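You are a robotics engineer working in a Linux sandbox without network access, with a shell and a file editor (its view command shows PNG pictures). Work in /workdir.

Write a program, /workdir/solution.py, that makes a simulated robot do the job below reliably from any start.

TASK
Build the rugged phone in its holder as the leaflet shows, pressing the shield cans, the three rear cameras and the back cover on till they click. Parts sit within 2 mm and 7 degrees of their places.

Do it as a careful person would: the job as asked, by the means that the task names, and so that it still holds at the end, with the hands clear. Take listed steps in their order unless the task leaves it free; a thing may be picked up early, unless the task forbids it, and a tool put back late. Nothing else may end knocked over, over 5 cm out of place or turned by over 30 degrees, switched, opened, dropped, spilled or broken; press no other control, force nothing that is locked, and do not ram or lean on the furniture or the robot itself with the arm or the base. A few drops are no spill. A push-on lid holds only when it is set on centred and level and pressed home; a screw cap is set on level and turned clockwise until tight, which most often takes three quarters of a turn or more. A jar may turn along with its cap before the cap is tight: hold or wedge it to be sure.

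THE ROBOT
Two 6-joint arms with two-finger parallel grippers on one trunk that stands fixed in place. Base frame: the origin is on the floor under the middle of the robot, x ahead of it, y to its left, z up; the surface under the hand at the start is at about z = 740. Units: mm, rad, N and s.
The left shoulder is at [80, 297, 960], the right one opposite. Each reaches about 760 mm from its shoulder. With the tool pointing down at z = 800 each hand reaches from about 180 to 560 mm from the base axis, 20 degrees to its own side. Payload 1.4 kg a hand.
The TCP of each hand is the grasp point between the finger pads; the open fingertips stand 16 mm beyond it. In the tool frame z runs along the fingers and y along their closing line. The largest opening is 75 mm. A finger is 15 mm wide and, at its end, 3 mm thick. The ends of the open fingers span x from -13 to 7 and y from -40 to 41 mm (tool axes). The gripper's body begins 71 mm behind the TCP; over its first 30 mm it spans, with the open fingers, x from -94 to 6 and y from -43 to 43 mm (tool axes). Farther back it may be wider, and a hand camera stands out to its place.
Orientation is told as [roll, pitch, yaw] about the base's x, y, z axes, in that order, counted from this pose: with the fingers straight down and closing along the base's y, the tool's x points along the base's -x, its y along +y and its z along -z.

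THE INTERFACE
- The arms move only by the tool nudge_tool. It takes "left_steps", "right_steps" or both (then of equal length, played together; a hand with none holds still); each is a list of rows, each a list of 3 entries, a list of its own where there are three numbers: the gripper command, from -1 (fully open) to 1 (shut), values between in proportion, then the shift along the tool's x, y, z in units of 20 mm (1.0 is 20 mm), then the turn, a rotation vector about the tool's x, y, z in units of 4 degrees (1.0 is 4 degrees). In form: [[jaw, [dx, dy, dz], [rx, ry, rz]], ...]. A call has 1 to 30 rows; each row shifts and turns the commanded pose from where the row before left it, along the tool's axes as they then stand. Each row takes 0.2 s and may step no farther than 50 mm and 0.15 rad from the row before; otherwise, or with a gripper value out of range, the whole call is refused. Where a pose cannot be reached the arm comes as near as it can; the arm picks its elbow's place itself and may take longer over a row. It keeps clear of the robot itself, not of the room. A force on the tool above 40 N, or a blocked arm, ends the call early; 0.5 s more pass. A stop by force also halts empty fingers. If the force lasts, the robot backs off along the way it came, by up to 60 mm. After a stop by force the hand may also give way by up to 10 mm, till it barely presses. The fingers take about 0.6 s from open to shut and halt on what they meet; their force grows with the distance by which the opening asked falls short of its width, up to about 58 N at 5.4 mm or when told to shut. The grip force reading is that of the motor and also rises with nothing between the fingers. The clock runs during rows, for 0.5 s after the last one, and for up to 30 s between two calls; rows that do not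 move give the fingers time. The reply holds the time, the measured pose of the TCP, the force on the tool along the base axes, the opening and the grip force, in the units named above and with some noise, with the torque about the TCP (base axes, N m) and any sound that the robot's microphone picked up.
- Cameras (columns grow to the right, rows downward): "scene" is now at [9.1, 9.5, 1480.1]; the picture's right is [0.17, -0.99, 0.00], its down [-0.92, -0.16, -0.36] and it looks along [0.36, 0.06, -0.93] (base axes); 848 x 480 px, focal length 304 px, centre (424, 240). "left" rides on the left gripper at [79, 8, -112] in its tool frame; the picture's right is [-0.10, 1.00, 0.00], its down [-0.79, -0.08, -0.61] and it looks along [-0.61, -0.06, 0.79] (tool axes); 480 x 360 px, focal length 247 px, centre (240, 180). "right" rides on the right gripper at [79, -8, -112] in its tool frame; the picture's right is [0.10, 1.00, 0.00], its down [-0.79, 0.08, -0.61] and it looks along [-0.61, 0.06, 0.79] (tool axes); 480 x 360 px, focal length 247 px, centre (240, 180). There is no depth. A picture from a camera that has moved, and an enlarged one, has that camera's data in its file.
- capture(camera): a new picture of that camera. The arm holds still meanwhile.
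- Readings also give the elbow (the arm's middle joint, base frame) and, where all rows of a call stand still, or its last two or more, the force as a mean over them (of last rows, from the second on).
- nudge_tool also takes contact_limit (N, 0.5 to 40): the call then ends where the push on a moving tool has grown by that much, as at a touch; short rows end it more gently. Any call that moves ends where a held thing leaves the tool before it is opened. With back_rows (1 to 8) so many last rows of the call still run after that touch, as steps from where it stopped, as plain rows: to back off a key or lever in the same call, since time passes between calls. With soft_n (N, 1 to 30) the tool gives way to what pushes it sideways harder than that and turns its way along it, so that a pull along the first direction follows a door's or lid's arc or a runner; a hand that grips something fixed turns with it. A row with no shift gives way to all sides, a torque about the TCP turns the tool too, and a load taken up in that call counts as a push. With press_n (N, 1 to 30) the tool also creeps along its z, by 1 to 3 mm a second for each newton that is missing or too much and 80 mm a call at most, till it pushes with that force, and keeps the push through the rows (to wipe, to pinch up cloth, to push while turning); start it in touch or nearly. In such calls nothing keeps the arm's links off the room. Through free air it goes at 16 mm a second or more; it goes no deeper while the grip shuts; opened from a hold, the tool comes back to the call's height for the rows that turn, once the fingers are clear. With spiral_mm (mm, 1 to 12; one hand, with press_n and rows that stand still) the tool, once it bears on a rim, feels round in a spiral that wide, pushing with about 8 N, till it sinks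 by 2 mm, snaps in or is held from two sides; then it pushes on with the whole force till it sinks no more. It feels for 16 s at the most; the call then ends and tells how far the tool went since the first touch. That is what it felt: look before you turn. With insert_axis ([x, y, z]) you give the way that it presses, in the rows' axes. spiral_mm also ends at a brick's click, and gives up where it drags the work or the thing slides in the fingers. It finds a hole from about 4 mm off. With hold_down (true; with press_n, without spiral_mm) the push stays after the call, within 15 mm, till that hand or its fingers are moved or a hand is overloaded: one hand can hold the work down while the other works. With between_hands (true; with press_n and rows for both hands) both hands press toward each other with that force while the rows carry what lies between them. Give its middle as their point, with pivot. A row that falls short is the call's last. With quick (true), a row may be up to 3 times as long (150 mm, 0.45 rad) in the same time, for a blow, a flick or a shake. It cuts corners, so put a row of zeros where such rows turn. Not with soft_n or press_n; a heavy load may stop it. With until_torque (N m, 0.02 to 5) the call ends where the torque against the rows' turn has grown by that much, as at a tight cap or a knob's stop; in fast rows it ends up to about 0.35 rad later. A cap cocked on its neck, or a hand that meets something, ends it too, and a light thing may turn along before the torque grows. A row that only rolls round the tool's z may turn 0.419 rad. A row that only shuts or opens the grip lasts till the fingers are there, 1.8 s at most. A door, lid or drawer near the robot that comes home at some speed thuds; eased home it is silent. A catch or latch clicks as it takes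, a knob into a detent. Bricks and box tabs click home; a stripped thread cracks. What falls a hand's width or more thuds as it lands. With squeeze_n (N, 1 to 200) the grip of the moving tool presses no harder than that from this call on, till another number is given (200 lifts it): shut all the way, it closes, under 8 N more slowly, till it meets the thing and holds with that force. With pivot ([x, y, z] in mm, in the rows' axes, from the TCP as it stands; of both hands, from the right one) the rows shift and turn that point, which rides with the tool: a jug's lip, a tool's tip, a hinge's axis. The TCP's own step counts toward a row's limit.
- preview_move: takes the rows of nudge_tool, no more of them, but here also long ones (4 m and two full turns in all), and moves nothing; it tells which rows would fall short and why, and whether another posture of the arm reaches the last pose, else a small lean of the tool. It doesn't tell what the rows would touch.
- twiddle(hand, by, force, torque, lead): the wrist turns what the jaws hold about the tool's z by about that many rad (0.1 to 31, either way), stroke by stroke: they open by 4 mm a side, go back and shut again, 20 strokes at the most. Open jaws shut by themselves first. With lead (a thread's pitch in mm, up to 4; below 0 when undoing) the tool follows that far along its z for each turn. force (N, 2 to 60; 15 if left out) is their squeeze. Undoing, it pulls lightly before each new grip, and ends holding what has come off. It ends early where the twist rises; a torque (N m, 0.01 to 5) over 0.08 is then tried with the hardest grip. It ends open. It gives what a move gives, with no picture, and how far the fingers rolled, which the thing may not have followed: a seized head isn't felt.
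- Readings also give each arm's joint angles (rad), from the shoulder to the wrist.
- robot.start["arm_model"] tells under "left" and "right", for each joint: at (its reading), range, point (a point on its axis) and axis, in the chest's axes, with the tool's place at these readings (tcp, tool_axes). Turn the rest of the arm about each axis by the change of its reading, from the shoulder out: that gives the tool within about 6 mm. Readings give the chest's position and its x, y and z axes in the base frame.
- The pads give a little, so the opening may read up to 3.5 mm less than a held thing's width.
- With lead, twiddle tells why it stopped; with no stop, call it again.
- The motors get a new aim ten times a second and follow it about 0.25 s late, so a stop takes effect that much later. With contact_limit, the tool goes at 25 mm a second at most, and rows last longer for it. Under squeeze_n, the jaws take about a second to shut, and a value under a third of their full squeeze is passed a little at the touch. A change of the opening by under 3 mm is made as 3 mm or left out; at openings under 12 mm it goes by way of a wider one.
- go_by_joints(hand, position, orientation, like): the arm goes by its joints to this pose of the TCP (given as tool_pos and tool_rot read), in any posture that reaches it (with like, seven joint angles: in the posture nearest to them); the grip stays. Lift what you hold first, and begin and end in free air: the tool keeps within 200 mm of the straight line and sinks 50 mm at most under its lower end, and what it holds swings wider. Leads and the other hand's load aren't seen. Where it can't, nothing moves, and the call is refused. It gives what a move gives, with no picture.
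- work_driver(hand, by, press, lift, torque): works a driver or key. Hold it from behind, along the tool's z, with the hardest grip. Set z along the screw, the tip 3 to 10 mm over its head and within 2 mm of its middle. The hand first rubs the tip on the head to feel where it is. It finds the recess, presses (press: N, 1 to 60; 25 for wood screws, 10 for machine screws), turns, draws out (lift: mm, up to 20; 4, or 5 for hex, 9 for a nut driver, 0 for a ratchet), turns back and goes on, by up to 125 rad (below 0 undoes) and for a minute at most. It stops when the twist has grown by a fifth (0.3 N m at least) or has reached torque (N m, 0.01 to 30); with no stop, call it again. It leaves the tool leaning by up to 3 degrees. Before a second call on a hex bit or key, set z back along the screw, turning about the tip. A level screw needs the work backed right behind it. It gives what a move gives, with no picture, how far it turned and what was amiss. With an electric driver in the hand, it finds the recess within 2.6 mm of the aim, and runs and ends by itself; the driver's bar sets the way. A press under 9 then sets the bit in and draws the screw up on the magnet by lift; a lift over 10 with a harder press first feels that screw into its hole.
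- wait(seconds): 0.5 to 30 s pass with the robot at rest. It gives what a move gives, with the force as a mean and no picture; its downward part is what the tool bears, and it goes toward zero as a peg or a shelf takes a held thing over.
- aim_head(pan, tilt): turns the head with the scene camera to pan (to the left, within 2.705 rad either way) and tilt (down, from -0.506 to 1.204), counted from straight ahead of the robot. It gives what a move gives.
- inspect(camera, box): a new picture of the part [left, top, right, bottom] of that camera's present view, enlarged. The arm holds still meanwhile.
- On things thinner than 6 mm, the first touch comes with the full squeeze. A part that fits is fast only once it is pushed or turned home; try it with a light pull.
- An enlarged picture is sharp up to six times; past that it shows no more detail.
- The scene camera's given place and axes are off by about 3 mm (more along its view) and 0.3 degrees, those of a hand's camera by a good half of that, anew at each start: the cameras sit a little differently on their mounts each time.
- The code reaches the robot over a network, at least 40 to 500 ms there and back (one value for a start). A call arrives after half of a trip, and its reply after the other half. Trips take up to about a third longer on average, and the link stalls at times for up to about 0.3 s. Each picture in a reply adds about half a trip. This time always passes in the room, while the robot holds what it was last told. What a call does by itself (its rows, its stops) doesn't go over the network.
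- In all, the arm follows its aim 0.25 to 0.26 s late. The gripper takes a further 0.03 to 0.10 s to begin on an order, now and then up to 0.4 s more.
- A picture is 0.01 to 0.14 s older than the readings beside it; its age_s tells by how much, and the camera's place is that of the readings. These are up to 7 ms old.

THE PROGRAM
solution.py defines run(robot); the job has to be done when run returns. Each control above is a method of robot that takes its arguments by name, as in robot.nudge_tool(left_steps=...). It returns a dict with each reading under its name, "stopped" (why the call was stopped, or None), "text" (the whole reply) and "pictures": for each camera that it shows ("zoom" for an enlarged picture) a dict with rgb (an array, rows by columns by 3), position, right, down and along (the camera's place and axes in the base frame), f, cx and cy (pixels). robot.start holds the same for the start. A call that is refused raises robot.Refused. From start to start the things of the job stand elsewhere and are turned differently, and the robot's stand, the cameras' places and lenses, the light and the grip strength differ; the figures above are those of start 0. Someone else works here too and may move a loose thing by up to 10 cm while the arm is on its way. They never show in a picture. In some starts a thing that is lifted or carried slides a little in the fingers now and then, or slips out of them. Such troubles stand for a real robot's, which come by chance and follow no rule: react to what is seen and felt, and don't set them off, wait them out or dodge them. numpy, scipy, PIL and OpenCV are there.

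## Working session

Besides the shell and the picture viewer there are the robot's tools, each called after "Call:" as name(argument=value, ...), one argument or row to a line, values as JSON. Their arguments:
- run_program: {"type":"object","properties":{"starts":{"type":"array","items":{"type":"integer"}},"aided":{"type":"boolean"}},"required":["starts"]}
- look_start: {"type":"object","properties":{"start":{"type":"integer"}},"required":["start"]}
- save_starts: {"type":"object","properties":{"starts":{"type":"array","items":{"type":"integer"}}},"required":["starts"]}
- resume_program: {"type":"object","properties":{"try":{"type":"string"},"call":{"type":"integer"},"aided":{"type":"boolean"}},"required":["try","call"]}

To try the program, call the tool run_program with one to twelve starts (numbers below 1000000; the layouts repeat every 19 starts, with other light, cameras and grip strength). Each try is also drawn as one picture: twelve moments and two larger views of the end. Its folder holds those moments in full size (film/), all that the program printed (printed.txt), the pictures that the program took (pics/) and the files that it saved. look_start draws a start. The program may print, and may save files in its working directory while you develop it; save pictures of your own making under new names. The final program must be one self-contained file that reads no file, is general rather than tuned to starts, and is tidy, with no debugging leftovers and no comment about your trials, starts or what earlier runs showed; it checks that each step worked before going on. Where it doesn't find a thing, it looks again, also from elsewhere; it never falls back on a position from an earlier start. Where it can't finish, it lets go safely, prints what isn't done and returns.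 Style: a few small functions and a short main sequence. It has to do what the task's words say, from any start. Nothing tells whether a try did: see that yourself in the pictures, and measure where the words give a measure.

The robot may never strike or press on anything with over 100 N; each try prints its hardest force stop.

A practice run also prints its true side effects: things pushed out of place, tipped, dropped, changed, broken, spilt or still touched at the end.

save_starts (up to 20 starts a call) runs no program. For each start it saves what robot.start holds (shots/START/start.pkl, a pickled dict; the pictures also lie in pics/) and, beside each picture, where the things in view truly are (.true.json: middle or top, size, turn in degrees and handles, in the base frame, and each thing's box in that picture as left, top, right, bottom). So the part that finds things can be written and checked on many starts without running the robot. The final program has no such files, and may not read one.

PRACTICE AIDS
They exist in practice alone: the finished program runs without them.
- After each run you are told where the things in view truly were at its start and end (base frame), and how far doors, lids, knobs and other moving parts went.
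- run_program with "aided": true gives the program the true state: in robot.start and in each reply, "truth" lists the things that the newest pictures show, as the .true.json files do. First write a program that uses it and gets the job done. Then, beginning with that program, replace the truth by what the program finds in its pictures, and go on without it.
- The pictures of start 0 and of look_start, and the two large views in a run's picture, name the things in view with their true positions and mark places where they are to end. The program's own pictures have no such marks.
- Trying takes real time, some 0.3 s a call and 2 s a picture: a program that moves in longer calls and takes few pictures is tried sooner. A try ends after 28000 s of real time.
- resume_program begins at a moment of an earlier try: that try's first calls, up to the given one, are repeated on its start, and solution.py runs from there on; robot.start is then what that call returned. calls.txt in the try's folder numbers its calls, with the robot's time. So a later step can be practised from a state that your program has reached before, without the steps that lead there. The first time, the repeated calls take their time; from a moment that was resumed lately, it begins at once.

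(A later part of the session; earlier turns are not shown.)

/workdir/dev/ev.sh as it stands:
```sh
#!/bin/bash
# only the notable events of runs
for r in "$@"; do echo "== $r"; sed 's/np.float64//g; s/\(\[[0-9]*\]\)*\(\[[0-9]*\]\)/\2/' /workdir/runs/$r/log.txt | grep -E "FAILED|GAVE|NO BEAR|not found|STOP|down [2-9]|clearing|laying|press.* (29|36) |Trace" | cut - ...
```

Call:
run_program(
  starts=[47,52,35,29,39,36,24,19],
  aided=true,
)

```text
start 47: the program ran to its end; ended at 1537 s after 786 calls; force stops 0; side effects: none; picture: runs/048_start47/film.png
truly, at the start (base frame, mm): earpiece middle [553.0, 311.0, 759.0], turned 0.0 degrees; selfie camera middle [553.0, 361.0, 759.0], turned -90.0 degrees; headphone socket middle [553.0, 408.0, 759.0], turned -90.0 degrees; loudspeaker middle [553.0, -169.0, 759.0], turned -90.0 degrees; vibration motor middle [553.0, -229.0, 759.0], turned -90.0 degrees; sim reader middle [488.0, -169.0, 759.0], turned 0.0 degrees; antenna strip middle [498.0, -229.0, 759.0], turned -90.0 degrees; antenna strip middle [453.0, -229.0, 759.0], turned -90.0 degrees; main board middle [513.0, 246.0, 758.0], turned -90.0 degrees; camera bracket middle [338.0, 270.0, 753.0], turned 122.0 degrees; charge port board middle [383.0, -169.0, 758.0], turned -90.0 degrees; port guard middle [383.0, -229.0, 759.0], turned -90.0 degrees; flat battery middle [523.0, -82.0, 760.0], turned -90.0 degrees; charging coil middle [388.0, -84.0, 758.0], turned -90.0 degrees; long shield can middle [483.0, 311.0, 758.0], turned -90.0 degrees; short shield can middle [483.0, 361.0, 758.0], turned 0.0 degrees
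truly, at the end (base frame, mm): rugged back cover middle [510.0, 86.0, 775.0], turned -90.0 degrees; phone job board middle [448.0, 86.0, 752.0], turned -90.0 degrees; rugged phone frame middle [510.0, 86.0, 767.0], turned -90.0 degrees

start 52: the program ran to its end; ended at 1991 s after 1023 calls; force stops 0; side effects: none; picture: runs/048_start52/film.png
truly, at the start (base frame, mm): earpiece middle [553.0, 261.0, 759.0], turned 0.0 degrees; selfie camera middle [553.0, 311.0, 759.0], turned -90.0 degrees; loudspeaker middle [553.0, -219.0, 759.0], turned -90.0 degrees; vibration motor middle [553.0, -279.0, 759.0], turned -90.0 degrees; sim reader middle [488.0, -219.0, 759.0], turned 0.0 degrees; antenna strip middle [498.0, -279.0, 759.0], turned -90.0 degrees; antenna strip middle [453.0, -279.0, 759.0], turned -90.0 degrees; main board middle [513.0, 196.0, 758.0], turned -90.0 degrees; camera bracket middle [464.0, 213.0, 756.0], turned 73.0 degrees; charge port board middle [383.0, -219.0, 758.0], turned -90.0 degrees; port guard middle [383.0, -279.0, 759.0], turned -90.0 degrees; flat battery middle [523.0, -132.0, 760.0], turned -90.0 degrees; charging coil middle [388.0, -134.0, 758.0], turned -90.0 degrees; long shield can middle [483.0, 261.0, 758.0], turned -90.0 degrees; large camera middle [413.0, 261.0, 760.0], turned -90.0 degrees; medium camera middle [413.0, 311.0, 760.0], turned -90.0 degrees
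truly, at the end (base frame, mm): earpiece middle [510.0, 110.0, 767.0], turned -91.0 degrees; selfie camera middle [536.0, 110.0, 767.0], turned -91.0 degrees; headphone socket middle [484.0, 110.0, 767.0], turned -90.0 degrees; loudspeaker middle [553.0, -219.0, 759.0], turned -90.0 degrees; vibration motor middle [553.0, -279.0, 759.0], turned -90.0 degrees; antenna strip middle [498.0, -279.0, 759.0], turned -90.0 degrees; antenna strip middle [453.0, -279.0, 759.0], turned -90.0 degrees; main board middle [510.0, 83.0, 768.0], turned -91.0 degrees; camera bracket middle [348.0, 275.0, 751.0], turned 0.0 degrees; charge port board middle [383.0, -219.0, 758.0], turned -90.0 degrees; port guard middle [383.0, -279.0, 759.0], turned -90.0 degrees; flat battery middle [523.0, -133.0, 760.0], turned -90.0 degrees; charging coil middle [388.0, -134.0, 758.0], turned -90.0 degrees; long shield can middle [494.0, 73.0, 770.0], turned -91.0 degrees; short shield can middle [524.0, 72.0, 770.0], turned -90.0 degrees; large camera middle [487.0, 90.0, 772.0], turned -91.0 degrees
Stopped because the medium camera does not go in. Not fitted: medium camera, small camera, camera bracket, loudspeaker, vibration motor, sim reader, charge port board, port guard, far antenna strip, near antenna strip, battery, charging coil, back cover.

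start 35: the program ran to its end; ended at 1263 s after 771 calls; force stops 0; side effects: none; picture: runs/048_start35/film.png
truly, at the start (base frame, mm): earpiece middle [503.0, 261.0, 759.0], turned 0.0 degrees; headphone socket middle [503.0, 358.0, 759.0], turned -90.0 degrees; loudspeaker middle [503.0, -219.0, 759.0], turned -90.0 degrees; vibration motor middle [503.0, -279.0, 759.0], turned -90.0 degrees; sim reader middle [438.0, -219.0, 759.0], turned 0.0 degrees; antenna strip middle [448.0, -279.0, 759.0], turned -90.0 degrees; antenna strip middle [403.0, -279.0, 759.0], turned -90.0 degrees; main board middle [463.0, 196.0, 758.0], turned -90.0 degrees; camera bracket middle [284.0, 375.0, 751.0], turned 47.0 degrees; charge port board middle [333.0, -219.0, 758.0], turned -90.0 degrees; port guard middle [333.0, -279.0, 759.0], turned -90.0 degrees; flat battery middle [473.0, -132.0, 760.0], turned -90.0 degrees; charging coil middle [338.0, -134.0, 758.0], turned -90.0 degrees; long shield can middle [433.0, 261.0, 758.0], turned -90.0 degrees; short shield can middle [433.0, 311.0, 758.0], turned 0.0 degrees; large camera middle [363.0, 261.0, 760.0], turned -90.0 degrees
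truly, at the end (base frame, mm): rugged back cover middle [460.0, 35.0, 775.0], turned -90.0 degrees

start 29: the program ran to its end; ended at 1167 s after 788 calls; force stops 0; side effects: none; picture: runs/048_start29/film.png
truly, at the start (base frame, mm): earpiece middle [453.0, 311.0, 759.0], turned 0.0 degrees; selfie camera middle [453.0, 361.0, 759.0], turned -90.0 degrees; headphone socket middle [453.0, 408.0, 759.0], turned -90.0 degrees; loudspeaker middle [453.0, -169.0, 759.0], turned -90.0 degrees; vibration motor middle [453.0, -229.0, 759.0], turned -90.0 degrees; sim reader middle [388.0, -169.0, 759.0], turned 0.0 degrees; antenna strip middle [398.0, -229.0, 759.0], turned -90.0 degrees; antenna strip middle [353.0, -229.0, 759.0], turned -90.0 degrees; main board middle [413.0, 246.0, 758.0], turned -90.0 degrees; camera bracket middle [209.0, 226.0, 751.0], turned -126.0 degrees; charge port board middle [283.0, -169.0, 758.0], turned -90.0 degrees; port guard middle [283.0, -229.0, 759.0], turned -90.0 degrees; flat battery middle [423.0, -82.0, 760.0], turned -90.0 degrees; charging coil middle [288.0, -84.0, 758.0], turned -90.0 degrees; long shield can middle [383.0, 311.0, 758.0], turned -90.0 degrees; short shield can middle [383.0, 361.0, 758.0], turned 0.0 degrees
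truly, at the end (base frame, mm): rugged back cover middle [410.0, 86.0, 775.0], turned -90.0 degrees; phone job board middle [348.0, 86.0, 752.0], turned -90.0 degrees; rugged phone frame middle [410.0, 86.0, 767.0], turned -90.0 degrees

start 39: the program ran to its end; ended at 1710 s after 891 calls; force stops 0; side effects: none; picture: runs/048_start39/film.png
truly, at the start (base frame, mm): earpiece middle [603.0, 161.0, 759.0], turned 0.0 degrees; selfie camera middle [603.0, 211.0, 759.0], turned -90.0 degrees; headphone socket middle [603.0, 258.0, 759.0], turned -90.0 degrees; loudspeaker middle [603.0, -319.0, 759.0], turned -90.0 degrees; vibration motor middle [603.0, -379.0, 759.0], turned -90.0 degrees; sim reader middle [538.0, -319.0, 759.0], turned 0.0 degrees; antenna strip middle [548.0, -379.0, 759.0], turned -90.0 degrees; antenna strip middle [503.0, -379.0, 759.0], turned -90.0 degrees; main board middle [563.0, 96.0, 758.0], turned -90.0 degrees; camera bracket middle [406.0, 291.0, 749.0], turned 93.0 degrees; charge port board middle [433.0, -319.0, 758.0], turned -90.0 degrees; port guard middle [433.0, -379.0, 759.0], turned -90.0 degrees; flat battery middle [573.0, -232.0, 760.0], turned -90.0 degrees; charging coil middle [438.0, -234.0, 758.0], turned -90.0 degrees; long shield can middle [533.0, 161.0, 758.0], turned -90.0 degrees; short shield can middle [533.0, 211.0, 758.0], turned 0.0 degrees
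truly, at the end (base frame, mm): headphone socket middle [534.0, 10.0, 767.0], turned -90.0 degrees; loudspeaker middle [539.0, -121.0, 767.0], turned -90.0 degrees; vibration motor middle [565.0, -121.0, 767.0], turned -96.0 degrees; sim reader middle [586.0, -121.0, 766.0], turned -90.0 degrees; main board middle [560.0, -17.0, 768.0], turned -90.0 degrees; camera bracket middle [560.0, -17.0, 771.0], turned -91.0 degrees; flat battery middle [560.0, -73.0, 767.0], turned -90.0 degrees; long shield can middle [544.0, -27.0, 770.0], turned -90.0 degrees; large camera middle [537.0, -10.0, 772.0], turned -90.0 degrees; rugged back cover middle [560.0, -65.0, 775.0], turned -90.0 degrees

start 36: the program ran to its end; ended at 1369 s after 833 calls; force stops 0; side effects: none; picture: runs/048_start36/film.png
truly, at the start (base frame, mm): earpiece middle [553.0, 361.0, 759.0], turned 0.0 degrees; selfie camera middle [553.0, 411.0, 759.0], turned -90.0 degrees; headphone socket middle [553.0, 458.0, 759.0], turned -90.0 degrees; loudspeaker middle [553.0, -119.0, 759.0], turned -90.0 degrees; vibration motor middle [553.0, -179.0, 759.0], turned -90.0 degrees; sim reader middle [488.0, -119.0, 759.0], turned 0.0 degrees; antenna strip middle [498.0, -179.0, 759.0], turned -90.0 degrees; antenna strip middle [453.0, -179.0, 759.0], turned -90.0 degrees; main board middle [513.0, 296.0, 758.0], turned -90.0 degrees; camera bracket middle [331.0, 339.0, 751.0], turned 135.0 degrees; charge port board middle [383.0, -119.0, 758.0], turned -90.0 degrees; port guard middle [383.0, -179.0, 759.0], turned -90.0 degrees; flat battery middle [523.0, -32.0, 760.0], turned -90.0 degrees; charging coil middle [388.0, -34.0, 758.0], turned -90.0 degrees; long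 shield can middle [483.0, 361.0, 758.0], turned -90.0 degrees; short shield can middle [483.0, 411.0, 758.0], turned 0.0 degrees
truly, at the end (base frame, mm): earpiece middle [510.0, 210.0, 767.0], turned -90.0 degrees; selfie camera middle [537.0, 210.0, 767.0], turned -90.0 degrees; headphone socket middle [484.0, 210.0, 767.0], turned -90.0 degrees; loudspeaker middle [490.0, 80.0, 767.0], turned -90.0 degrees; vibration motor middle [516.0, 80.0, 767.0], turned -90.0 degrees; sim reader middle [536.0, 80.0, 766.0], turned -90.0 degrees; antenna strip middle [543.0, 150.0, 767.0], turned -90.0 degrees; antenna strip middle [453.0, -179.0, 759.0], turned -90.0 degrees; main board middle [511.0, 184.0, 768.0], turned -90.0 degrees; camera bracket middle [511.0, 184.0, 771.0], turned -90.0 degrees; charge port board middle [510.0, 62.0, 768.0], turned -90.0 degrees; port guard middle [510.0, 62.0, 770.0], turned -90.0 degrees; flat battery middle [523.0, -32.0, 760.0], turned -90.0 degrees; charging coil middle [388.0, -34.0, 758.0], turned -90.0 degrees; large camera middle [488.0, 190.0, 772.0], turned -89.0 degrees; medium camera middle [512.0, 190.0, 772.0], turned -90.0 degrees
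Stopped because the far antenna strip does not go in. Not fitted: far antenna strip, near antenna strip, battery, charging coil, back cover.

start 24: the program ran to its end; ended at 1274 s after 800 calls; force stops 0; side effects: none; picture: runs/048_start24/film.png
truly, at the start (base frame, mm): earpiece middle [503.0, 311.0, 759.0], turned 0.0 degrees; selfie camera middle [503.0, 361.0, 759.0], turned -90.0 degrees; headphone socket middle [503.0, 408.0, 759.0], turned -90.0 degrees; loudspeaker middle [503.0, -169.0, 759.0], turned -90.0 degrees; vibration motor middle [503.0, -229.0, 759.0], turned -90.0 degrees; sim reader middle [438.0, -169.0, 759.0], turned 0.0 degrees; antenna strip middle [448.0, -229.0, 759.0], turned -90.0 degrees; antenna strip middle [403.0, -229.0, 759.0], turned -90.0 degrees; main board middle [463.0, 246.0, 758.0], turned -90.0 degrees; camera bracket middle [438.0, 424.0, 751.0], turned -64.0 degrees; charge port board middle [333.0, -169.0, 758.0], turned -90.0 degrees; port guard middle [333.0, -229.0, 759.0], turned -90.0 degrees; flat battery middle [473.0, -82.0, 760.0], turned -90.0 degrees; charging coil middle [338.0, -84.0, 758.0], turned -90.0 degrees; long shield can middle [433.0, 311.0, 758.0], turned -90.0 degrees; short shield can middle [433.0, 361.0, 758.0], turned 0.0 degrees
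truly, at the end (base frame, mm): rugged back cover middle [460.0, 86.0, 775.0], turned -90.0 degrees; phone job board middle [398.0, 86.0, 752.0], turned -90.0 degrees; rugged phone frame middle [460.0, 86.0, 767.0], turned -90.0 degrees

start 19: the program ran to its end; ended at 1537 s after 908 calls; force stops 0; side effects: none; picture: runs/048_start19/film.png
truly, at the start (base frame, mm): earpiece middle [453.0, 311.0, 759.0], turned 0.0 degrees; selfie camera middle [453.0, 361.0, 759.0], turned -90.0 degrees; headphone socket middle [453.0, 408.0, 759.0], turned -90.0 degrees; loudspeaker middle [453.0, -169.0, 759.0], turned -90.0 degrees; vibration motor middle [453.0, -229.0, 759.0], turned -90.0 degrees; sim reader middle [388.0, -169.0, 759.0], turned 0.0 degrees; antenna strip middle [398.0, -229.0, 759.0], turned -90.0 degrees; antenna strip middle [353.0, -229.0, 759.0], turned -90.0 degrees; main board middle [413.0, 246.0, 758.0], turned -90.0 degrees; camera bracket middle [216.0, 283.0, 751.0], turned -20.0 degrees; charge port board middle [283.0, -169.0, 758.0], turned -90.0 degrees; port guard middle [283.0, -229.0, 759.0], turned -90.0 degrees; flat battery middle [423.0, -82.0, 760.0], turned -90.0 degrees; charging coil middle [288.0, -84.0, 758.0], turned -90.0 degrees; long shield can middle [383.0, 311.0, 758.0], turned -90.0 degrees; short shield can middle [383.0, 361.0, 758.0], turned 0.0 degrees
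truly, at the end (base frame, mm): earpiece middle [410.0, 160.0, 767.0], turned -90.0 degrees; selfie camera middle [436.0, 160.0, 767.0], turned -90.0 degrees; headphone socket middle [384.0, 160.0, 767.0], turned -90.0 degrees; loudspeaker middle [389.0, 29.0, 767.0], turned -90.0 degrees; vibration motor middle [415.0, 29.0, 767.0], turned -90.0 degrees; sim reader middle [436.0, 29.0, 766.0], turned -90.0 degrees; antenna strip middle [442.0, 99.0, 767.0], turned -90.0 degrees; main board middle [409.0, 133.0, 768.0], turned -90.0 degrees; camera bracket middle [410.0, 133.0, 771.0], turned -90.0 degrees; charge port board middle [410.0, 12.0, 768.0], turned -90.0 degrees; port guard middle [409.0, 11.0, 770.0], turned -90.0 degrees; flat battery middle [410.0, 78.0, 767.0], turned -90.0 degrees; charging coil middle [410.0, 76.0, 773.0], turned -90.0 degrees; large camera middle [386.0, 139.0, 772.0], turned -90.0 degrees; medium camera middle [410.0, 139.0, 772.0], turned -90.0 degrees; small camera middle [432.0, 140.0, 772.0], turned -90.0 degrees
Stopped because the back cover does not go in. Not fitted: back cover.
```

```bash
cd /workdir && N=14 W=120 dev/ev.sh 048_start47 048_start52 048_start35 048_start29 048_start39 048_start36 048_start24 048_start19
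```

```text
== 048_start47
  not found: this is not the back cover
== 048_start52
clearing camera bracket
  press left 29 False [0.1 0.2 7.2]
STOP stopped in row 10 (left hand): the arm was blocked (hand on something outside); the commanded pose is now the measu
  press left 36 False [-2.1  1.4  1.3]
  press left 29 False [-2.9  1.2  6.1]
STOP stopped in row 10 (left hand): the arm was blocked (hand on something outside); the commanded pose is now the measu
  press left 36 False [-6.1  2.1  0.8]
  press left 29 False [ 4.5 -2.   8.5]
STOP stopped in row 10 (left hand): the arm was blocked (hand on something outside); the commanded pose is now the measu
  press left 36 False [ 2.5 -0.8  1.8]
  press left 29 False [ 1.6 -0.4  6.8]
STOP stopped in row 10 (left hand): the arm was blocked (hand on something outside); the commanded pose is now the measu
  press left 36 False [-3.2  1.9  1.3]
  press left 29 False [-0.4  0.3  7.7]
== 048_start35
      2   not found: this is not the camera bracket
== 048_start29
  down 2 rim 8.0 1.7 [0.68 0.56] [-0.62  0.78  0.08] [-0.1  0.1 -0.1] F [-0.7  0.   6.2]  width 45.4
  press left 29 True [ 1.5 -1.   9.1]
== 048_start39
  not found: this is not the camera bracket
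  not found: nothing here looks like the camera bracket
STOP stopped in row 15 (right hand): the held thing left the tool; the commanded pose is now the measured one [-6.8 -2.6
FAILED battery stopped in row 15 (right hand): the held thing left the tool; the commanded pose is now the measured one 
FAILED battery no grip suits the battery [('left', 46.9), ('right', 74.9)] False
== 048_start36
FAILED far antenna strip the far antenna strip lies amiss [('left', 16.8), ('right', 31.9)] False
  not found: this is not the far antenna strip
      2 FAILED far antenna strip the fingers missed the far antenna strip [('left', 0.0), ('right', 31.9)] True
      6 FAILED far antenna strip no grip suits the far antenna strip [('left', 74.6), ('right', 31.9)] False
GAVE UP the far antenna strip does not go in
== 048_start24
      2   not found: this is not the camera bracket
  press left 29 True [0.4 0.9 7.6]
== 048_start19
FAILED back cover no grip suits the back cover [('left', 49.4), ('right', 17.0)] False
      9 FAILED back cover no grip suits the back cover [('left', 74.9), ('right', 74.9)] False
GAVE UP the back cover does not go in
```

```bash
cd /workdir; wc -l src/*.py; cat src/g_job.py
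```

```text
    7 src/a_head.py
  147 src/b_model.py
   44 src/c_geom.py
  296 src/d_vision.py
  359 src/e_arm.py
  149 src/f_plan.py
  358 src/g_job.py
 1360 total


# ---------------------------------------------------------------- finding

# How far a part may be from where it is expected, along and about its axes.
RESTING, SIZED, LEFT, LOOSE = (3, 3, 0.05, 0.3, 0.3, 8), (3, 3, 1.5, 0.3, 0.3, 8), (1, 1, 0.2, 2, 2, 3), (6, 6, 6, 12, 12, 8)
STATIONS = [np.array([x, y, 0]) for x in (-150, 0) for y in (-260, -90, 90, 260)]


class Bench:
    """The arms, what lies where in the mat frame, and the grip on the part that is in a hand."""

    def __init__(self, robot):
        self.robot, self.arms = robot, [Arm(robot, side) for side in ('left', 'right')]
        self.grip = self.just_found = None
        self.where = {name: kit_place(name) for name in KIT}

    def things(self, *skip):
        return [(solids, np.eye(4)) for solids in (BOARD, HOLDER, FRAME)] + [(SHAPES[name], T) for name, T in self.where.items() if name not in skip]

    def goal(self, name):
        place, base = PARTS[name][:2]
        return (self.where[base] if base else np.eye(4)) @ pose(place)

    def in_place(self, name):
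        off = inv(self.goal(name)) @ self.where[name]
        return np.hypot(*off[:2, 3]) < 1.8 and -2.5 < off[2, 3] < 1.9 + (name in CLICKS) and lean_of(off) < 6 and abs(yaw_of(off)) < 6

    def take(self, arm):
        """Gets the other arm out of the way of one that is to work over the mat."""
        for other in self.arms:
            if other is not arm:
                other.park()


def kit_place(name):
    x, y, _, _, yaw = KIT[name]
    return flat(x, y, FOAM, yaw)


def find_mat(bench):
    """Finds the mat with the scene camera, or else with a hand's, and tells the arms where it is."""
    for camera, lean in (('scene', 0.1), ('scene', 0.5), ('left', 4), ('right', 4)):
        picture = bench.robot.capture(camera=camera)['pictures'][camera]
        view = View(picture, camera_pose(picture))
        guess = search(BOARD + HOLDER + FRAME, view, [], (480, 0, 748), 420, 0.3, 3)[1]
        mat, share = locate(BOARD + HOLDER + FRAME, guess, [view], [], (10, 10, 1, lean, lean, 2))
        say('mat', camera, mat[:3, 3], round(yaw_of(mat), 2), round(share, 2))
        for arm in bench.arms:
            arm.park()
        if share > 0.35:
            for arm in bench.arms:
                arm.errors[9:] = *mat[:3, 3], yaw_of(mat)
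            return
    raise Failed('the mat is not in sight')


def lookout(arm):
    """A pose high over the mat on an arm's own side."""
    return best_hand([arm], (-60, 130 if arm.side == 'left' else -130, 90), (0, 0, 0))[1]


def take_bearings(bench, arm):
    bench.take(arm)
    arm.go(lookout(arm))
    arm.look(bench.things())
    say('first look', arm.side, np.array(arm.share), arm.errors)


def calibrate(bench, arm):
    """Corrects the mount of an arm's camera by how it shows the fingertips over bare mat, at spot after spot till two agree."""
    bench.take(arm)
    start, eyes = lookout(arm), []
    hand = pose((0, 0, 36), start[:3, :3])
    eye, tips = carry(hand, arm.mount[:3, 3]), carry(hand, FINGERTIPS)
    behind = np.vstack([eye + (tip - eye) * eye[2] / (eye[2] - tip[2]) + patch((34, 30), 8) for tip in tips])
    hands = [pose(spot) @ hand for spot in SPOTS if bare(bench.things(), spot + behind)]
    costs = strain(arm, hands) + [np.linalg.norm((hand - start)[:3, 3]) / 100 for hand in hands]
    for k in np.argsort(costs)[:24:3]:
        with suppress(Failed):
            arm.go(hands[k])
            arm.look(bench.things())
            eye = arm.find_eye()
            eyes += [eye] * (eye is not None)
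        if any(np.linalg.norm(other - eyes[-1]) < 0.6 for other in eyes[:-1]):
            break
    if not eyes:
        raise Failed('the fingertips are not clear in the pictures')
    arm.mount = pose(np.median(eyes, 0), arm.mount[:3, :3])
    arm.cov[:6, :6] += np.eye(6) * 0.01 ** 2
    arm.look(bench.things())


def look_at(bench, arm, name, T):
    """A wide and an enlarged view of a part that is expected at a pose."""
    size = extent(name)
    return arm.look(bench.things(name), [(SHAPES[name], T)], (carry(T, (0, 0, size[2] / 2)), max(70, 1.4 * size.max())))


def go_over(bench, point, spot):
    """Takes an open hand to where a point lies at a spot of the hand's frame, and gives its arm."""
    arm, hand = best_hand(bench.arms, point, spot)
    bench.take(arm)
    arm.jaw = 75
    arm.go(hand)
    return arm


def survey(bench, name, point):
    """Looks down round a point from high up, and gives the pose of the best match for a part."""
    view = go_over(bench, point, (35, 0, -210)).look(bench.things(), close=(point, 380))[1]
    score, T = search(SHAPES[name], view, bench.things(), point, 160, 1.3, 6)
    say('  search', name, point, round(score, 3), T[:3, 3], round(yaw_of(T)))
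    if score < 0.12:
        raise Lost('nothing here looks like the ' + name)
    ray = T[:3, 3] - view.T[:3, 3]
    return pose(ray / ray[2] * max(heights(bench.things(), T[None, :3, 3])[0], 0)) @ T


def examine(bench, name, guess, last):
    """Looks at a loose part from two sides and gives its pose: of those that look alike, the one nearest to its last."""
    solids, others = SHAPES[name], bench.things()
    views = join(look_at(bench, go_over(bench, guess[:3, 3], (-10, 40 * s, -55)), name, guess) for s in SIDES)
    starts = [guess @ pose(rotation=turn('xyz', *lean, yaw)) for lean in ((0, 0), (20, 0), (-20, 0), (0, 9), (0, -9)) for yaw in (0, 180)]
    found = [locate(solids, guess, views[1::2], others, LEFT)] + [locate(solids, T, views[1::2], others, LOOSE, 15) for T in starts]
    T = max(found, key=lambda match: match[1] + evidence(solids, match[0], views[1::2], others))[0]
    found = [locate(solids, T @ flat(0, 0, 0, yaw), views, others, LOOSE) for yaw in range(0, 360, 90)]
    T, share = max(found, key=lambda match: match[1] - abs(yaw_of(inv(last) @ match[0])) / 3000)
    ground = heights(others, carry(T, patch(extent(name)[:2] - 2, 4)))
    say('   examined', name, np.array([t[1] for t in found]), T[:3, 3], round(yaw_of(T), 1), 'lean', round(lean_of(T), 1), 'evidence', round(evidence(solids, T, views[1::2], others), 2), 'ground', np.percentile(ground, (20, 100)))
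    needed = 0.5 if np.linalg.norm((T - last)[:3, 3]) < 5 else 0.8
    if evidence(solids, T, views[1::2], others) < max(0.03, needed - share) or share < 0.2 or T[2, 3] < np.percentile(ground, 20) - 2.5:
        raise Lost('this is not the ' + name)
    if lean_of(T) < 3 + 40 / extent(name).max() and abs(T[2, 3] - ground.max()) < 1.5:
        T, share = locate(solids, flat(*T[:2, 3], ground.max(), yaw_of(T)), views, others, RESTING)
        say('   level', round(share, 2), T[:3, 3], round(yaw_of(T), 1))
    return T


def find(bench, name, last, likely=False):
    """Searches for a part till it has been seen closely: at its last place if that is likely, round it, then all over the mat."""
    bench.where.pop(name, None)
    near = last[:3, 3] * (1, 1, 0)
    for point in [None] * likely + sorted([near, *STATIONS], key=lambda point: np.linalg.norm(point - near)):
        try:
            bench.where[name] = examine(bench, name, last if point is None else survey(bench, name, point), last)
            bench.just_found = name
            return
        except Failed as why:
            say('  not found:', why)
    raise Failed('the %s is not to be found' % name)


def see(bench, arm, name, spread):
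    """Looks at a part where it was last known to be. Tells whether it is there, and notes just where."""
    solids, T, others = SHAPES[name], bench.where[name], bench.things(name)
    views = look_at(bench, arm, name, T)
    near, far = (locate(solids, T, views, others, spread, reach) for reach in (0, 5))
    found, share = far if far[1] > max(near[1] + 0.12, 0.45) else near
    say('    see', np.array(arm.share), round(near[1], 2), brief(inv(T) @ near[0]), *(('|', round(far[1], 2), brief(inv(T) @ far[0])) if far[1] > near[1] + 0.05 else ()), *(('ev', round(evidence(solids, found, views[1:], others), 2)) if share < 0.45 else ()))
    there = share > 0.45 or evidence(solids, found, views[1:], others) > 0.4
    bench.where[name] = found if there else T
    return there


# ---------------------------------------------------------------- handling

def pick(bench, grip):
    """Takes a part into the hand."""
    arm, name = grip.arm, grip.name
    bench.take(arm)
    arm.jaw = opening = min(grip.width + grip.gaps[0], 75)
    arm.go(above(bench.where[name] @ grip.hand, 14))
    sure, bench.just_found = bench.just_found == name, None
    for attempt in range(8):
        if not (see(bench, arm, name, SIZED if name in FLAT else RESTING) or attempt or sure):
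            raise Lost('the %s is not where it was' % name)
        target, leeway = bench.where[name] @ grip.hand, 1 + attempt / 7
        if arm.settle(target, np.array([1.2, 2, 0.45]) * leeway, 3):
            # The joints may creep while the fingers shut.
            arm.grip(0, squeeze_n=30)
            if abs(arm.miss(target)[2]) < leeway:
                break
            say('  crept', arm.miss(target))
            arm.grip(opening)
    else:
        raise Failed('the fingers do not get round the ' + name)
    bench.grip = grip
    # The fingers have centred the part between them, and squared it unless it is round.
    off = step_of(inv(grip.axes) @ grip.hand @ inv(arm.pose()) @ bench.where[name] @ grip.axes)
    grip.held = inv(grip.hand) @ grip.axes @ step_pose(off * (1, 0, 1, 1, 1, name in ROUND)) @ inv(grip.axes)
    say('  gripped', round(arm.width, 2), 'of', grip.width, 'in hand', off[:3], np.degrees(off[3:]))
    if not -3.5 < arm.width - grip.width < 1:
        raise Lost('the fingers missed the ' + name)


def see_held(bench, grip):
    """Checks that the part is still in the hand, and gives its pose by a fresh look."""
    arm = grip.arm
    if arm.width < grip.width - 3.5:
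        raise Lost('the %s has slipped out' % grip.name)
    look_at(bench, arm, grip.name, arm.pose() @ grip.held)
    return arm.pose() @ grip.held


def put(bench, grip, goal):
    """Carries the held part to a goal and lowers it there, anew till it has gone all the way down."""
    arm, name, target, refusals = grip.arm, grip.name, goal @ inv(grip.held), 0
    rim = max(heights(bench.things(name), carry(goal, patch(extent(name)[:2] + 4, 1.5))).max() - goal[2, 3], 0)
    seated = max(overlap(bench.things(name), target, grip.width, 0) + 1, 2.3 if name in CLICKS else 1.7)
    level, slant = CARRY + max(grip.axes[2, 3] - 3, 0), SLANTS.get(name, 0)
    if name == 'back cover':
        # The cover hides the phone from the camera, so the hand first takes its bearings beside the goal.
        with suppress(Failed):
            arm.go(pose((-55, 0, rim + 15)) @ target, level)
            look_at(bench, arm, name, arm.pose() @ grip.held)
    arm.go(above(target, rim + 8), level)
    see_held(bench, grip)
    for attempt in range(12):
        arm.settle(arm.over(target, rim + 3.5, slant), (0.8, 0.8, 1.5) if rim > 5 else (1.2, 1.2, 1.5))
        arm.bear(above(target, 0.5), 4, slant)
        off = inv(goal) @ see_held(bench, grip)
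        aside = np.abs(off[:2, 3]).max()
        say('  down', attempt, 'rim', round(rim, 1), round(seated, 1), np.array(arm.share), brief(off), 'F', arm.force, 'snapped' * arm.snapped, 'width', arm.width)
        if arm.snapped or goal[2, 3] <= FOAM or -2.5 < off[2, 3] < seated and aside < 1.4:
            return
        refusals += aside < 1
        if refusals == 3:
            break
    raise Failed('the %s does not seat' % name)


def release(bench):
    """Lets go of the held part and lifts the hand off it."""
    grip, bench.grip = bench.grip, None
    arm = grip.arm
    bench.where[grip.name] = arm.pose() @ grip.held
    arm.send(arm.column(arm.q, [0, 0], 0.3))
    arm.grip(min(max(grip.width, arm.width) + grip.gaps[1], 75))
    arm.lift(14)


def lay_aside(bench):
    """After a mishap: lets go of what a hand still holds, on a free place if it can, and else right under the hand."""
    grip = bench.grip
    arm, name, things = grip.arm, grip.name, bench.things(grip.name)
    if arm.width > 2.5:
        T = arm.pose() @ grip.held
        with suppress(Failed):
            if abs(T[2, 3] - bench.where[name][2, 3]) > 3 or np.linalg.norm((T - bench.where[name])[:2, 3]) > 8:
                cost, _, place = (0, grip, kit_place(name)) if name in THIN else stopover(bench.arms, name, [grip], T[:3, 3], bench.goal(name), things)
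                say('  laying aside', name, cost, place is not None and place[:3, 3])
                if cost < np.inf:
                    put(bench, grip, place)
        T = arm.pose() @ grip.held
        with suppress(Failed):
            arm.bear(above(arm.pose(), min(heights(things, carry(T, patch(extent(name)[:2] - 4, 2))).max() - T[2, 3], 0)), 2)
    with suppress(Failed):
        release(bench)


def move(bench, name, aside=False):
    """Takes a part to its goal, or one leg toward it. After a mishap it finds the part again instead."""
    grip = None
    try:
        grip, place = plan(bench.arms, name, bench.where[name], bench.goal(name), bench.things(name), aside)
        say(name, grip.arm.side, grip.yaw, grip.tilt, 'cost', round(grip.cost, 2), grip.gaps, '' if place[2, 3] > FOAM else ('via', place[:3, 3], yaw_of(place)), 'clock', grip.arm.reply['clock'])
        pick(bench, grip)
        put(bench, grip, place)
        release(bench)
        # Let go, a part sinks to its seat; one that has yet to click stays a little above it.
        T, fitted = bench.where[name], place[2, 3] > FOAM
        bench.where[name] = flat(*T[:2, 3], place[2, 3] + 1.2 * (fitted and name in CLICKS and not grip.arm.snapped), yaw_of(T))
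        if not see(bench, grip.arm, name, LEFT) or fitted and not bench.in_place(name):
            say('  left', brief(inv(place) @ bench.where[name]))
            raise Lost('the %s lies amiss' % name)
        say('  left', brief(inv(place) @ bench.where[name]))
    except Failed as why:
        say('FAILED', name, why, [(arm.side, arm.width) for arm in bench.arms], bench.grip is not None)
        if grip and not isinstance(why, Lost):
            grip.arm.setbacks[name, grip.yaw] += 1
        if bench.grip:
            lay_aside(bench)
        find(bench, name, bench.where[name], likely=True)


def press(bench, name):
    """Presses on a part with the shut fingers, harder each time, till it clicks."""
    arm, hand = best_hand(bench.arms, carry(bench.where[name], (0, 0, extent(name)[2])), (-5, 0, 0), TILTS[TILTS > 0])
    bench.take(arm)
    arm.jaw = 0
    arm.go(above(hand, 10))
    forces = [15, 22, 29, 36]
    for _ in range(8):
        look_at(bench, arm, name, bench.where[name])
        arm.settle(arm.over(hand, 4), (1.5, 1.5, 1.5), 3)
        arm.bear(hand, 3)
        say('  on', arm.miss(hand))
        if np.hypot(*arm.miss(hand)[:2]) < 2:
            arm.push(forces.pop(0))
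        arm.lift(10)
        if arm.snapped or not forces:
            break


# ---------------------------------------------------------------- the job

def uncover(bench, name):
    """Lays aside on the mat whatever leans on a part."""
    for other in 3 * list(bench.where):
        T = bench.where[other]
        if other != name and lean_of(T) > 3 and (heights([(SHAPES[name], bench.where[name])], carry(T, patch(extent(other)[:2] + 4, 3))) > 0).any():
            say('clearing', other)
            move(bench, other, aside=True)


def fit_part(bench, name):
    """Puts one part in its place in the phone, and clicks it in if it is of that kind."""
    uncover(bench, name)
    for arm in bench.arms:
        arm.snapped = False
    for _ in range(10):
        move(bench, name)
        if bench.in_place(name) and name not in CLICKS:
            return
        if bench.in_place(name) and not any(arm.snapped for arm in bench.arms):
            with suppress(Failed):
                press(bench, name)
        if name in CLICKS and any(arm.snapped for arm in bench.arms):
            bench.where[name] = bench.goal(name)
            return
        say('AGAIN', name, brief(inv(bench.goal(name)) @ bench.where[name]))
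    raise Failed('the %s does not go in' % name)


def run(robot):
    bench, todo = Bench(robot), list(PARTS)
    try:
        find_mat(bench)
        bracket = bench.where.pop('camera bracket')
        for arm in bench.arms:
            take_bearings(bench, arm)
        find(bench, 'back cover', pose(2 * MAT_MIDDLE))
        find(bench, 'camera bracket', bracket)
        for arm in bench.arms[::-1]:
            calibrate(bench, arm)
        while todo:
            fit_part(bench, todo[0])
            say('DONE', todo[0], round(time.time() - T0))
            todo.pop(0)
    except (Failed, robot.Refused) as why:
        print('Stopped because %s. Not fitted: %s.' % (why, ', '.join(todo)))
        say('GAVE UP', why)
        if bench.grip:
            lay_aside(bench)
    for arm in bench.arms:
        with suppress(Failed):
            arm.park()
```

```bash
cd /workdir; cat src/a_head.py src/b_model.py src/c_geom.py
```

```text
from collections import Counter
from contextlib import suppress

import cv2
import numpy as np
from scipy.spatial.transform import Rotation


# ---------------------------------------------------------------- shapes
# Lengths are in mm. The "mat frame" has its origin on the mat under the phone's middle, x across the phone and
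# y toward its camera end. A shape is a list of upright solids, turned as the part lies in the phone.

MAT, TABLE, PINK, NAVY = (85, 145, 200), (165, 160, 150), (230, 175, 185), (40, 50, 110)
WHITE, SILVER, STEEL, GREY = (232, 228, 212), (205, 203, 200), (120, 145, 170), (135, 135, 137)
DARK, CHARCOAL, BLACK, ORANGE, BROWN = (70, 70, 70), (60, 60, 60), (50, 50, 50), (228, 128, 48), (150, 75, 30)
PCB, GREEN, RED, BLUE, GOLD = (42, 72, 145), (35, 115, 55), (235, 95, 85), (65, 100, 195), (205, 165, 75)
FOAM, FLOOR, PCB_TOP, WALL, PIN_TOP = 7.85, 15.4, 1.45, 2.5, 26.5
SIDES = (-1, 1)


def box(x, y, sx, sy, z0, z1, top, side=None, corner=0.0):
    """One solid: middle, half sizes, heights, corner radius, colour of its top and of its sides."""
    return [[x, y, sx / 2, sy / 2, z0, z1, corner, *top, *(side or np.multiply(top, 0.75))]]


def disc(x, y, d, z0, z1, top, side=None):
    return box(x, y, d, d, z0, z1, top, side, d / 2)


def label(x, y, sx, sy, z, colour, corner=0.0):
    return box(x, y, sx, sy, z - 0.3, z + 0.05, colour, colour, corner)


def dot(x, y, d, z, colour):
    return label(x, y, d, d, z, colour, d / 2)


def join(shapes):
    return sum(shapes, [])


def fence(x, y, sx, sy, z0, z1, thick, colour, side):
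    """Four walls round an opening of sx by sy."""
    return join(box(x + s * (sx + thick) / 2, y, thick, sy + 2 * thick, z0, z1, colour, side)
                + box(x, y + s * (sy + thick) / 2, sx, thick, z0, z1, colour, side) for s in SIDES)


def pocket(x, y, sx, sy, floor=ORANGE, wall=BROWN):
    return label(x, y, sx + 0.5, sy + 0.5, FLOOR, floor) + fence(x, y, sx + 0.5, sy + 0.5, FLOOR, FLOOR + 1.5, 1.1, GREY, wall) \
        + fence(x, y, sx + 2.7, sy + 2.7, FLOOR, FLOOR + WALL, 0.4, GREY, GREY)


def socket(x, y, sx, sy):
    top = PCB_TOP + WALL
    return label(x, y, sx + 0.8, sy + 0.8, PCB_TOP, BLACK) + fence(x, y, sx + 0.8, sy + 0.8, PCB_TOP, top - 1.15, 0.9, SILVER, BLACK) \
        + fence(x, y, sx + 2.6, sy + 2.6, top - 1.2, top, 0.35, SILVER, SILVER) + fence(x, y, sx + 3.3, sy + 3.3, PCB_TOP, top, 0.03, SILVER, PCB)


def lens(size, ring):
    return box(0, 0, size - 0.15, size - 0.15, 0, 5.7, SILVER, STEEL, 1) + label(0, 0, size - 1.45, size - 1.45, 6.45, BLACK) \
        + disc(0, 0, size - 2.3, 6.5, 8.35, ring) + dot(0, 0, size - 4.55, 8.35, BLACK) + dot(0, 0, size * 0.29, 8.4, NAVY)


def can(size, columns, colour, side):
    return box(0, 0, size - 0.2, 9.8, 0, 3.7, colour, side, 1) \
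        + join(dot(4 * k - 2 * columns + 2, 2 * s, 0.95, 3.95, DARK) for k in range(columns) for s in SIDES)


def window(x0, x1, x, size):
    """The strip of the bracket's plate from x0 to x1, with a square window at x."""
    return join(box((a + b) / 2, 0, b - a, 35, 3.9, 5.5, CHARCOAL) for a, b in ((x0, x - size / 2), (x + size / 2, x1))) \
        + join(box(x, (a + b) / 2, size, b - a, 3.9, 5.5, CHARCOAL) for a, b in ((-17.5, 6.5 - size / 2), (6.5 + size / 2, 17.5)))


MAT_SHAPE = box(-62.2, 0, 328.6, 698.8, -8, 0, MAT, (150, 130, 90), 5)
MAT_MIDDLE = np.array([*MAT_SHAPE[0][:2], 0])
HOLDER = box(0, 0, 108, 198, 0, 11.55, WHITE, (170, 175, 170), 7) + join(
    box(45.25 * a, 78.4 * b, 6.1, 30, 11.55, 14.8, WHITE) + box(26.8 * a, 90.3 * b, 30.9, 6.1, 11.55, 14.8, WHITE) for a in SIDES for b in SIDES)
FRAME = box(0, 0, 81.8, 171.9, 11.55, FLOOR, GREY, BLACK, 10) + join(
    box(38.1 * s, 0, 1.5, 151.5, FLOOR, FLOOR + WALL, GREY, DARK) + box(0, 83.1 * s, 61.5, 1.5, FLOOR, FLOOR + WALL, GREY, DARK) for s in SIDES) \
    + pocket(26, 74, 12, 12) + pocket(0, 74, 20, 12) + pocket(-26, 74, 15, 12) + pocket(26.25, -56.5, 17.5, 15) + pocket(-21, -56.5, 28, 15) \
    + pocket(32.6, 14, 5, 20) + pocket(-32.6, -34, 5, 20) + pocket(0, -10, 54, 70, DARK, BLACK) + dot(5, -56.5, 13.5, FLOOR + 1.45, ORANGE) \
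    + join(disc(x, y, 2.9, FLOOR, 25.4, GOLD, (150, 105, 30)) for x, y in ((30, 36.5), (-32.5, 36.5), (32.5, -34), (-32.5, 14), (17, -72), (-12, -72)))
ANTENNA = box(0, 0, 4.95, 20, 0, 6.15, GREEN, corner=1) + join(label(0, 4.72 * k, 3.1, 3.1, 6.2, (240, 210, 110)) for k in (-1.5, -0.5, 0.5, 1.5))
SHAPES = {
    'main board': box(0, 0, 71.9, 35, 0, PCB_TOP, PCB, corner=2) + socket(22.5, 6.5, 12, 12) + socket(1, 6.5, 14, 14)
    + socket(-23, 6.5, 17, 17) + socket(14, -10.5, 17, 10) + socket(-16, -10.5, 24, 10),
    'headphone socket': box(0, 0, 14.95, 11.9, 0, 6.3, WHITE, corner=1) + label(0, 0, 5.4, 11.3, 6.35, BLACK),
    'earpiece': box(0, 0, 19.75, 11.75, 0, 6.35, BLACK, corner=1) + label(0, 0, 16.1, 8.55, 6.4, (150, 150, 145), 2),
    'selfie camera': box(0, 0, 11.8, 11.8, 0, 5.3, BLACK, corner=1) + disc(0, 0, 8, 5.3, 6.9, BLACK) + dot(0, 0, 2.6, 6.9, NAVY),
    'long shield can': can(24, 5, SILVER, STEEL),
    'short shield can': can(17, 3, GOLD, (115, 115, 70)),
    'large camera': lens(17, BLACK),
    'medium camera': lens(14, BLUE),
    'small camera': lens(12, (200, 55, 45)),
    'camera bracket': window(-36, -10, -23, 18.6) + window(-10, 12, 1, 15.6) + window(12, 36, 22.5, 13.6),
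    'loudspeaker': box(0, 0, 27.75, 14.7, 0, 6.8, BLACK, corner=1) + label(0, 0, 22.55, 10.6, 6.85, (150, 150, 145), 2.5),
    'vibration motor': disc(0, 0, 12.9, 0, 6, (170, 170, 165), STEEL) + dot(0, 0, 9.1, 6.55, BLUE),
    'sim reader': box(0, 0, 17.25, 14.65, 0, 5.8, SILVER, STEEL, 1) + label(0, 0, 14.75, 6.05, 5.9, (85, 80, 65)),
    'charge port board': box(0, 0, 46, 14, 0, PCB_TOP, PCB, corner=1) + box(0.1, -3.3, 8.6, 7.6, PCB_TOP, 4.35, (185, 180, 172), GREY, 1),
    'port guard': box(0, 0, 50, 14.1, 3.9, 5.45, WHITE, corner=1.5) + join(box(21.7 * s, 0, 1.5, 11.7, 0, 3.9, WHITE) for s in SIDES)
    + dot(17, 2.1, 3.9, 5.45, GREY) + dot(-12, 2.1, 3.9, 5.45, GREY),
    'far antenna strip': ANTENNA,
    'near antenna strip': ANTENNA,
    'battery': box(0, 0, 53.9, 70.1, 0, 7, (215, 212, 212), (160, 170, 185), 2) + label(0, 30.45, 52.3, 7.65, 7, RED)
    + box(0, 36.6, 12, 3.8, 0.8, 4.3, (205, 125, 50)),
    'charging coil': box(0, 0, 72, 56, 0, 1.4, DARK, corner=2.5) + disc(0, 0, 41.6, 1.4, 4.4, (190, 120, 70), (110, 60, 30)) + dot(0, 0, 16.6, 4.4, DARK),
    'back cover': box(0, 0, 82, 172, 0, 14.5, (225, 115, 60), (160, 70, 30), 9) + box(0, 54.2, 68.4, 24, 14.5, 15.6, BLACK, corner=4)
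    + box(0, -3, 25.5, 70, 14.5, 23.5, BLACK, corner=4),
}
# The kit's foam blocks: middle, size, and the turn in degrees of the part that belongs on each.
KIT = {
    'main board': (3, 160, 49.8, 21.8, 0), 'headphone socket': (43, 322, 12, 9, 0), 'earpiece': (43, 225, 9, 17, 90),
    'selfie camera': (43, 275, 9, 9, 0), 'long shield can': (-27, 225, 21, 7, 0), 'short shield can': (-27, 275, 7, 14, 90),
    'large camera': (-97, 225, 14, 14, 0), 'medium camera': (-97, 275, 11, 11, 0), 'small camera': (-97, 322, 9, 9, 0),
    'camera bracket': (-132, 160, 69.9, 30, 0), 'loudspeaker': (43, -255, 25, 12, 0), 'vibration motor': (43, -315, 10, 10, 0),
    'sim reader': (-22, -255, 12, 14.5, 90), 'charge port board': (-127, -255, 35.9, 9.9, 0), 'port guard': (-127, -315, 45.9, 10.8, 0),
    'far antenna strip': (-12, -315, 4.9, 17, 0), 'near antenna strip': (-57, -315, 4.9, 17, 0),
    'battery': (13, -170, 39.9, 54, 0), 'charging coil': (-122, -170, 53.9, 40, 0),
}
BOARD = MAT_SHAPE + join(box(x, y, sx, sy, 0, FOAM, PINK, (185, 140, 160)) for x, y, sx, sy, _ in KIT.values())
# The parts in the leaflet's order: the place in the phone, the part that it is measured from, the width to grip
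# across x and across y (0: not that way), and how far above its underside the fingers end, either way or each way.
PARTS = {
    'main board': ((0, 47.5, 17.5), None, (0, 35), -0.4),
    'headphone socket': ((-26, 74, FLOOR), None, (15, 12), 2.9),
    'earpiece': ((0, 74, FLOOR), None, (20, 12), 2.9),
    'selfie camera': ((26, 74, FLOOR), None, (12, 12), 3.0),
    'long shield can': ((-16, -10.5, PCB_TOP), 'main board', (24, 10), 1.5),
    'short shield can': ((14, -10.5, PCB_TOP), 'main board', (17, 10), 1.5),
    'large camera': ((-23, 6.5, PCB_TOP), 'main board', (17, 17), 2.6),
    'medium camera': ((1, 6.5, PCB_TOP), 'main board', (14, 14), 2.6),
    'small camera': ((22.5, 6.5, PCB_TOP), 'main board', (12, 12), 2.6),
    'camera bracket': ((0, 47.5, 17.4 + PCB_TOP), None, (72, 35), (2.2, 3.4)),
    'loudspeaker': ((-21, -56.5, FLOOR), None, (28, 15), 3.2),
    'vibration motor': ((5, -56.5, FLOOR), None, (13, 13), 2.8),
    'sim reader': ((26.25, -56.5, FLOOR), None, (17.5, 15), 2.7),
    'charge port board': ((0, -74.1, 17.4), None, (46, 14), -0.6),
    'port guard': ((0, -74.1, 17.4 + PCB_TOP), None, (50, 14), (2.2, 3.4)),
    'far antenna strip': ((32.6, 14, FLOOR), None, (5, 20), 2.9),
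    'near antenna strip': ((-32.6, -34, FLOOR), None, (5, 20), 2.9),
    'battery': ((0, -10, FLOOR), None, (54, 70), 2.8),
    'charging coil': ((0, -10, FLOOR + 7), None, (41.6, 41.6), 1.75),
    'back cover': ((0, 0, FLOOR), None, (25.5, 0), 16),
}
ROUND = ('vibration motor', 'charging coil')
FIRM = (BOARD, HOLDER, FRAME, SHAPES['main board'])
LONG = ('camera bracket', 'battery', 'back cover')
THIN = ('main board', 'charge port board')
# Parts that come down at a slant toward y, to pass their neighbours, and parts that the fingers may open only so far round.
SLANTS, SNUG = {'battery': -0.17}, {'charging coil': 8}
# Wide parts, whose size in a picture tells how far off they are.
FLAT = (*THIN, 'camera bracket', 'port guard', 'battery', 'charging coil')
CLICKS = ('long shield can', 'short shield can', 'large camera', 'medium camera', 'small camera', 'back cover')
# ---------------------------------------------------------------- poses

def pose(p=(0, 0, 0), rotation=np.eye(3)):
    T = np.eye(4)
    T[:3, :3], T[:3, 3] = rotation, p
    return T


def turn(axes, *degrees):
    return Rotation.from_euler(axes, degrees if len(degrees) > 1 else degrees[0], degrees=True).as_matrix()


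def flat(x, y, z, yaw=0.0):
    return pose((x, y, z), turn('z', yaw))


def inv(T):
    return pose(-T[:3, :3].T @ T[:3, 3], T[:3, :3].T)


def carry(T, points):
    return np.asarray(points, float) @ T[:3, :3].T + T[:3, 3]


def step_pose(step):
    return pose(step[:3], Rotation.from_rotvec(step[3:]).as_matrix())


def step_of(T):
    return np.r_[T[:3, 3], Rotation.from_matrix(T[:3, :3]).as_rotvec()]


def yaw_of(T):
    return np.degrees(np.arctan2(T[1, 0], T[0, 0]))


def lean_of(T):
    return np.degrees(np.arccos(np.clip(T[2, 2], -1, 1)))


def unit(v):
    return v / (np.linalg.norm(v, axis=-1, keepdims=True) + 1e-9)
```

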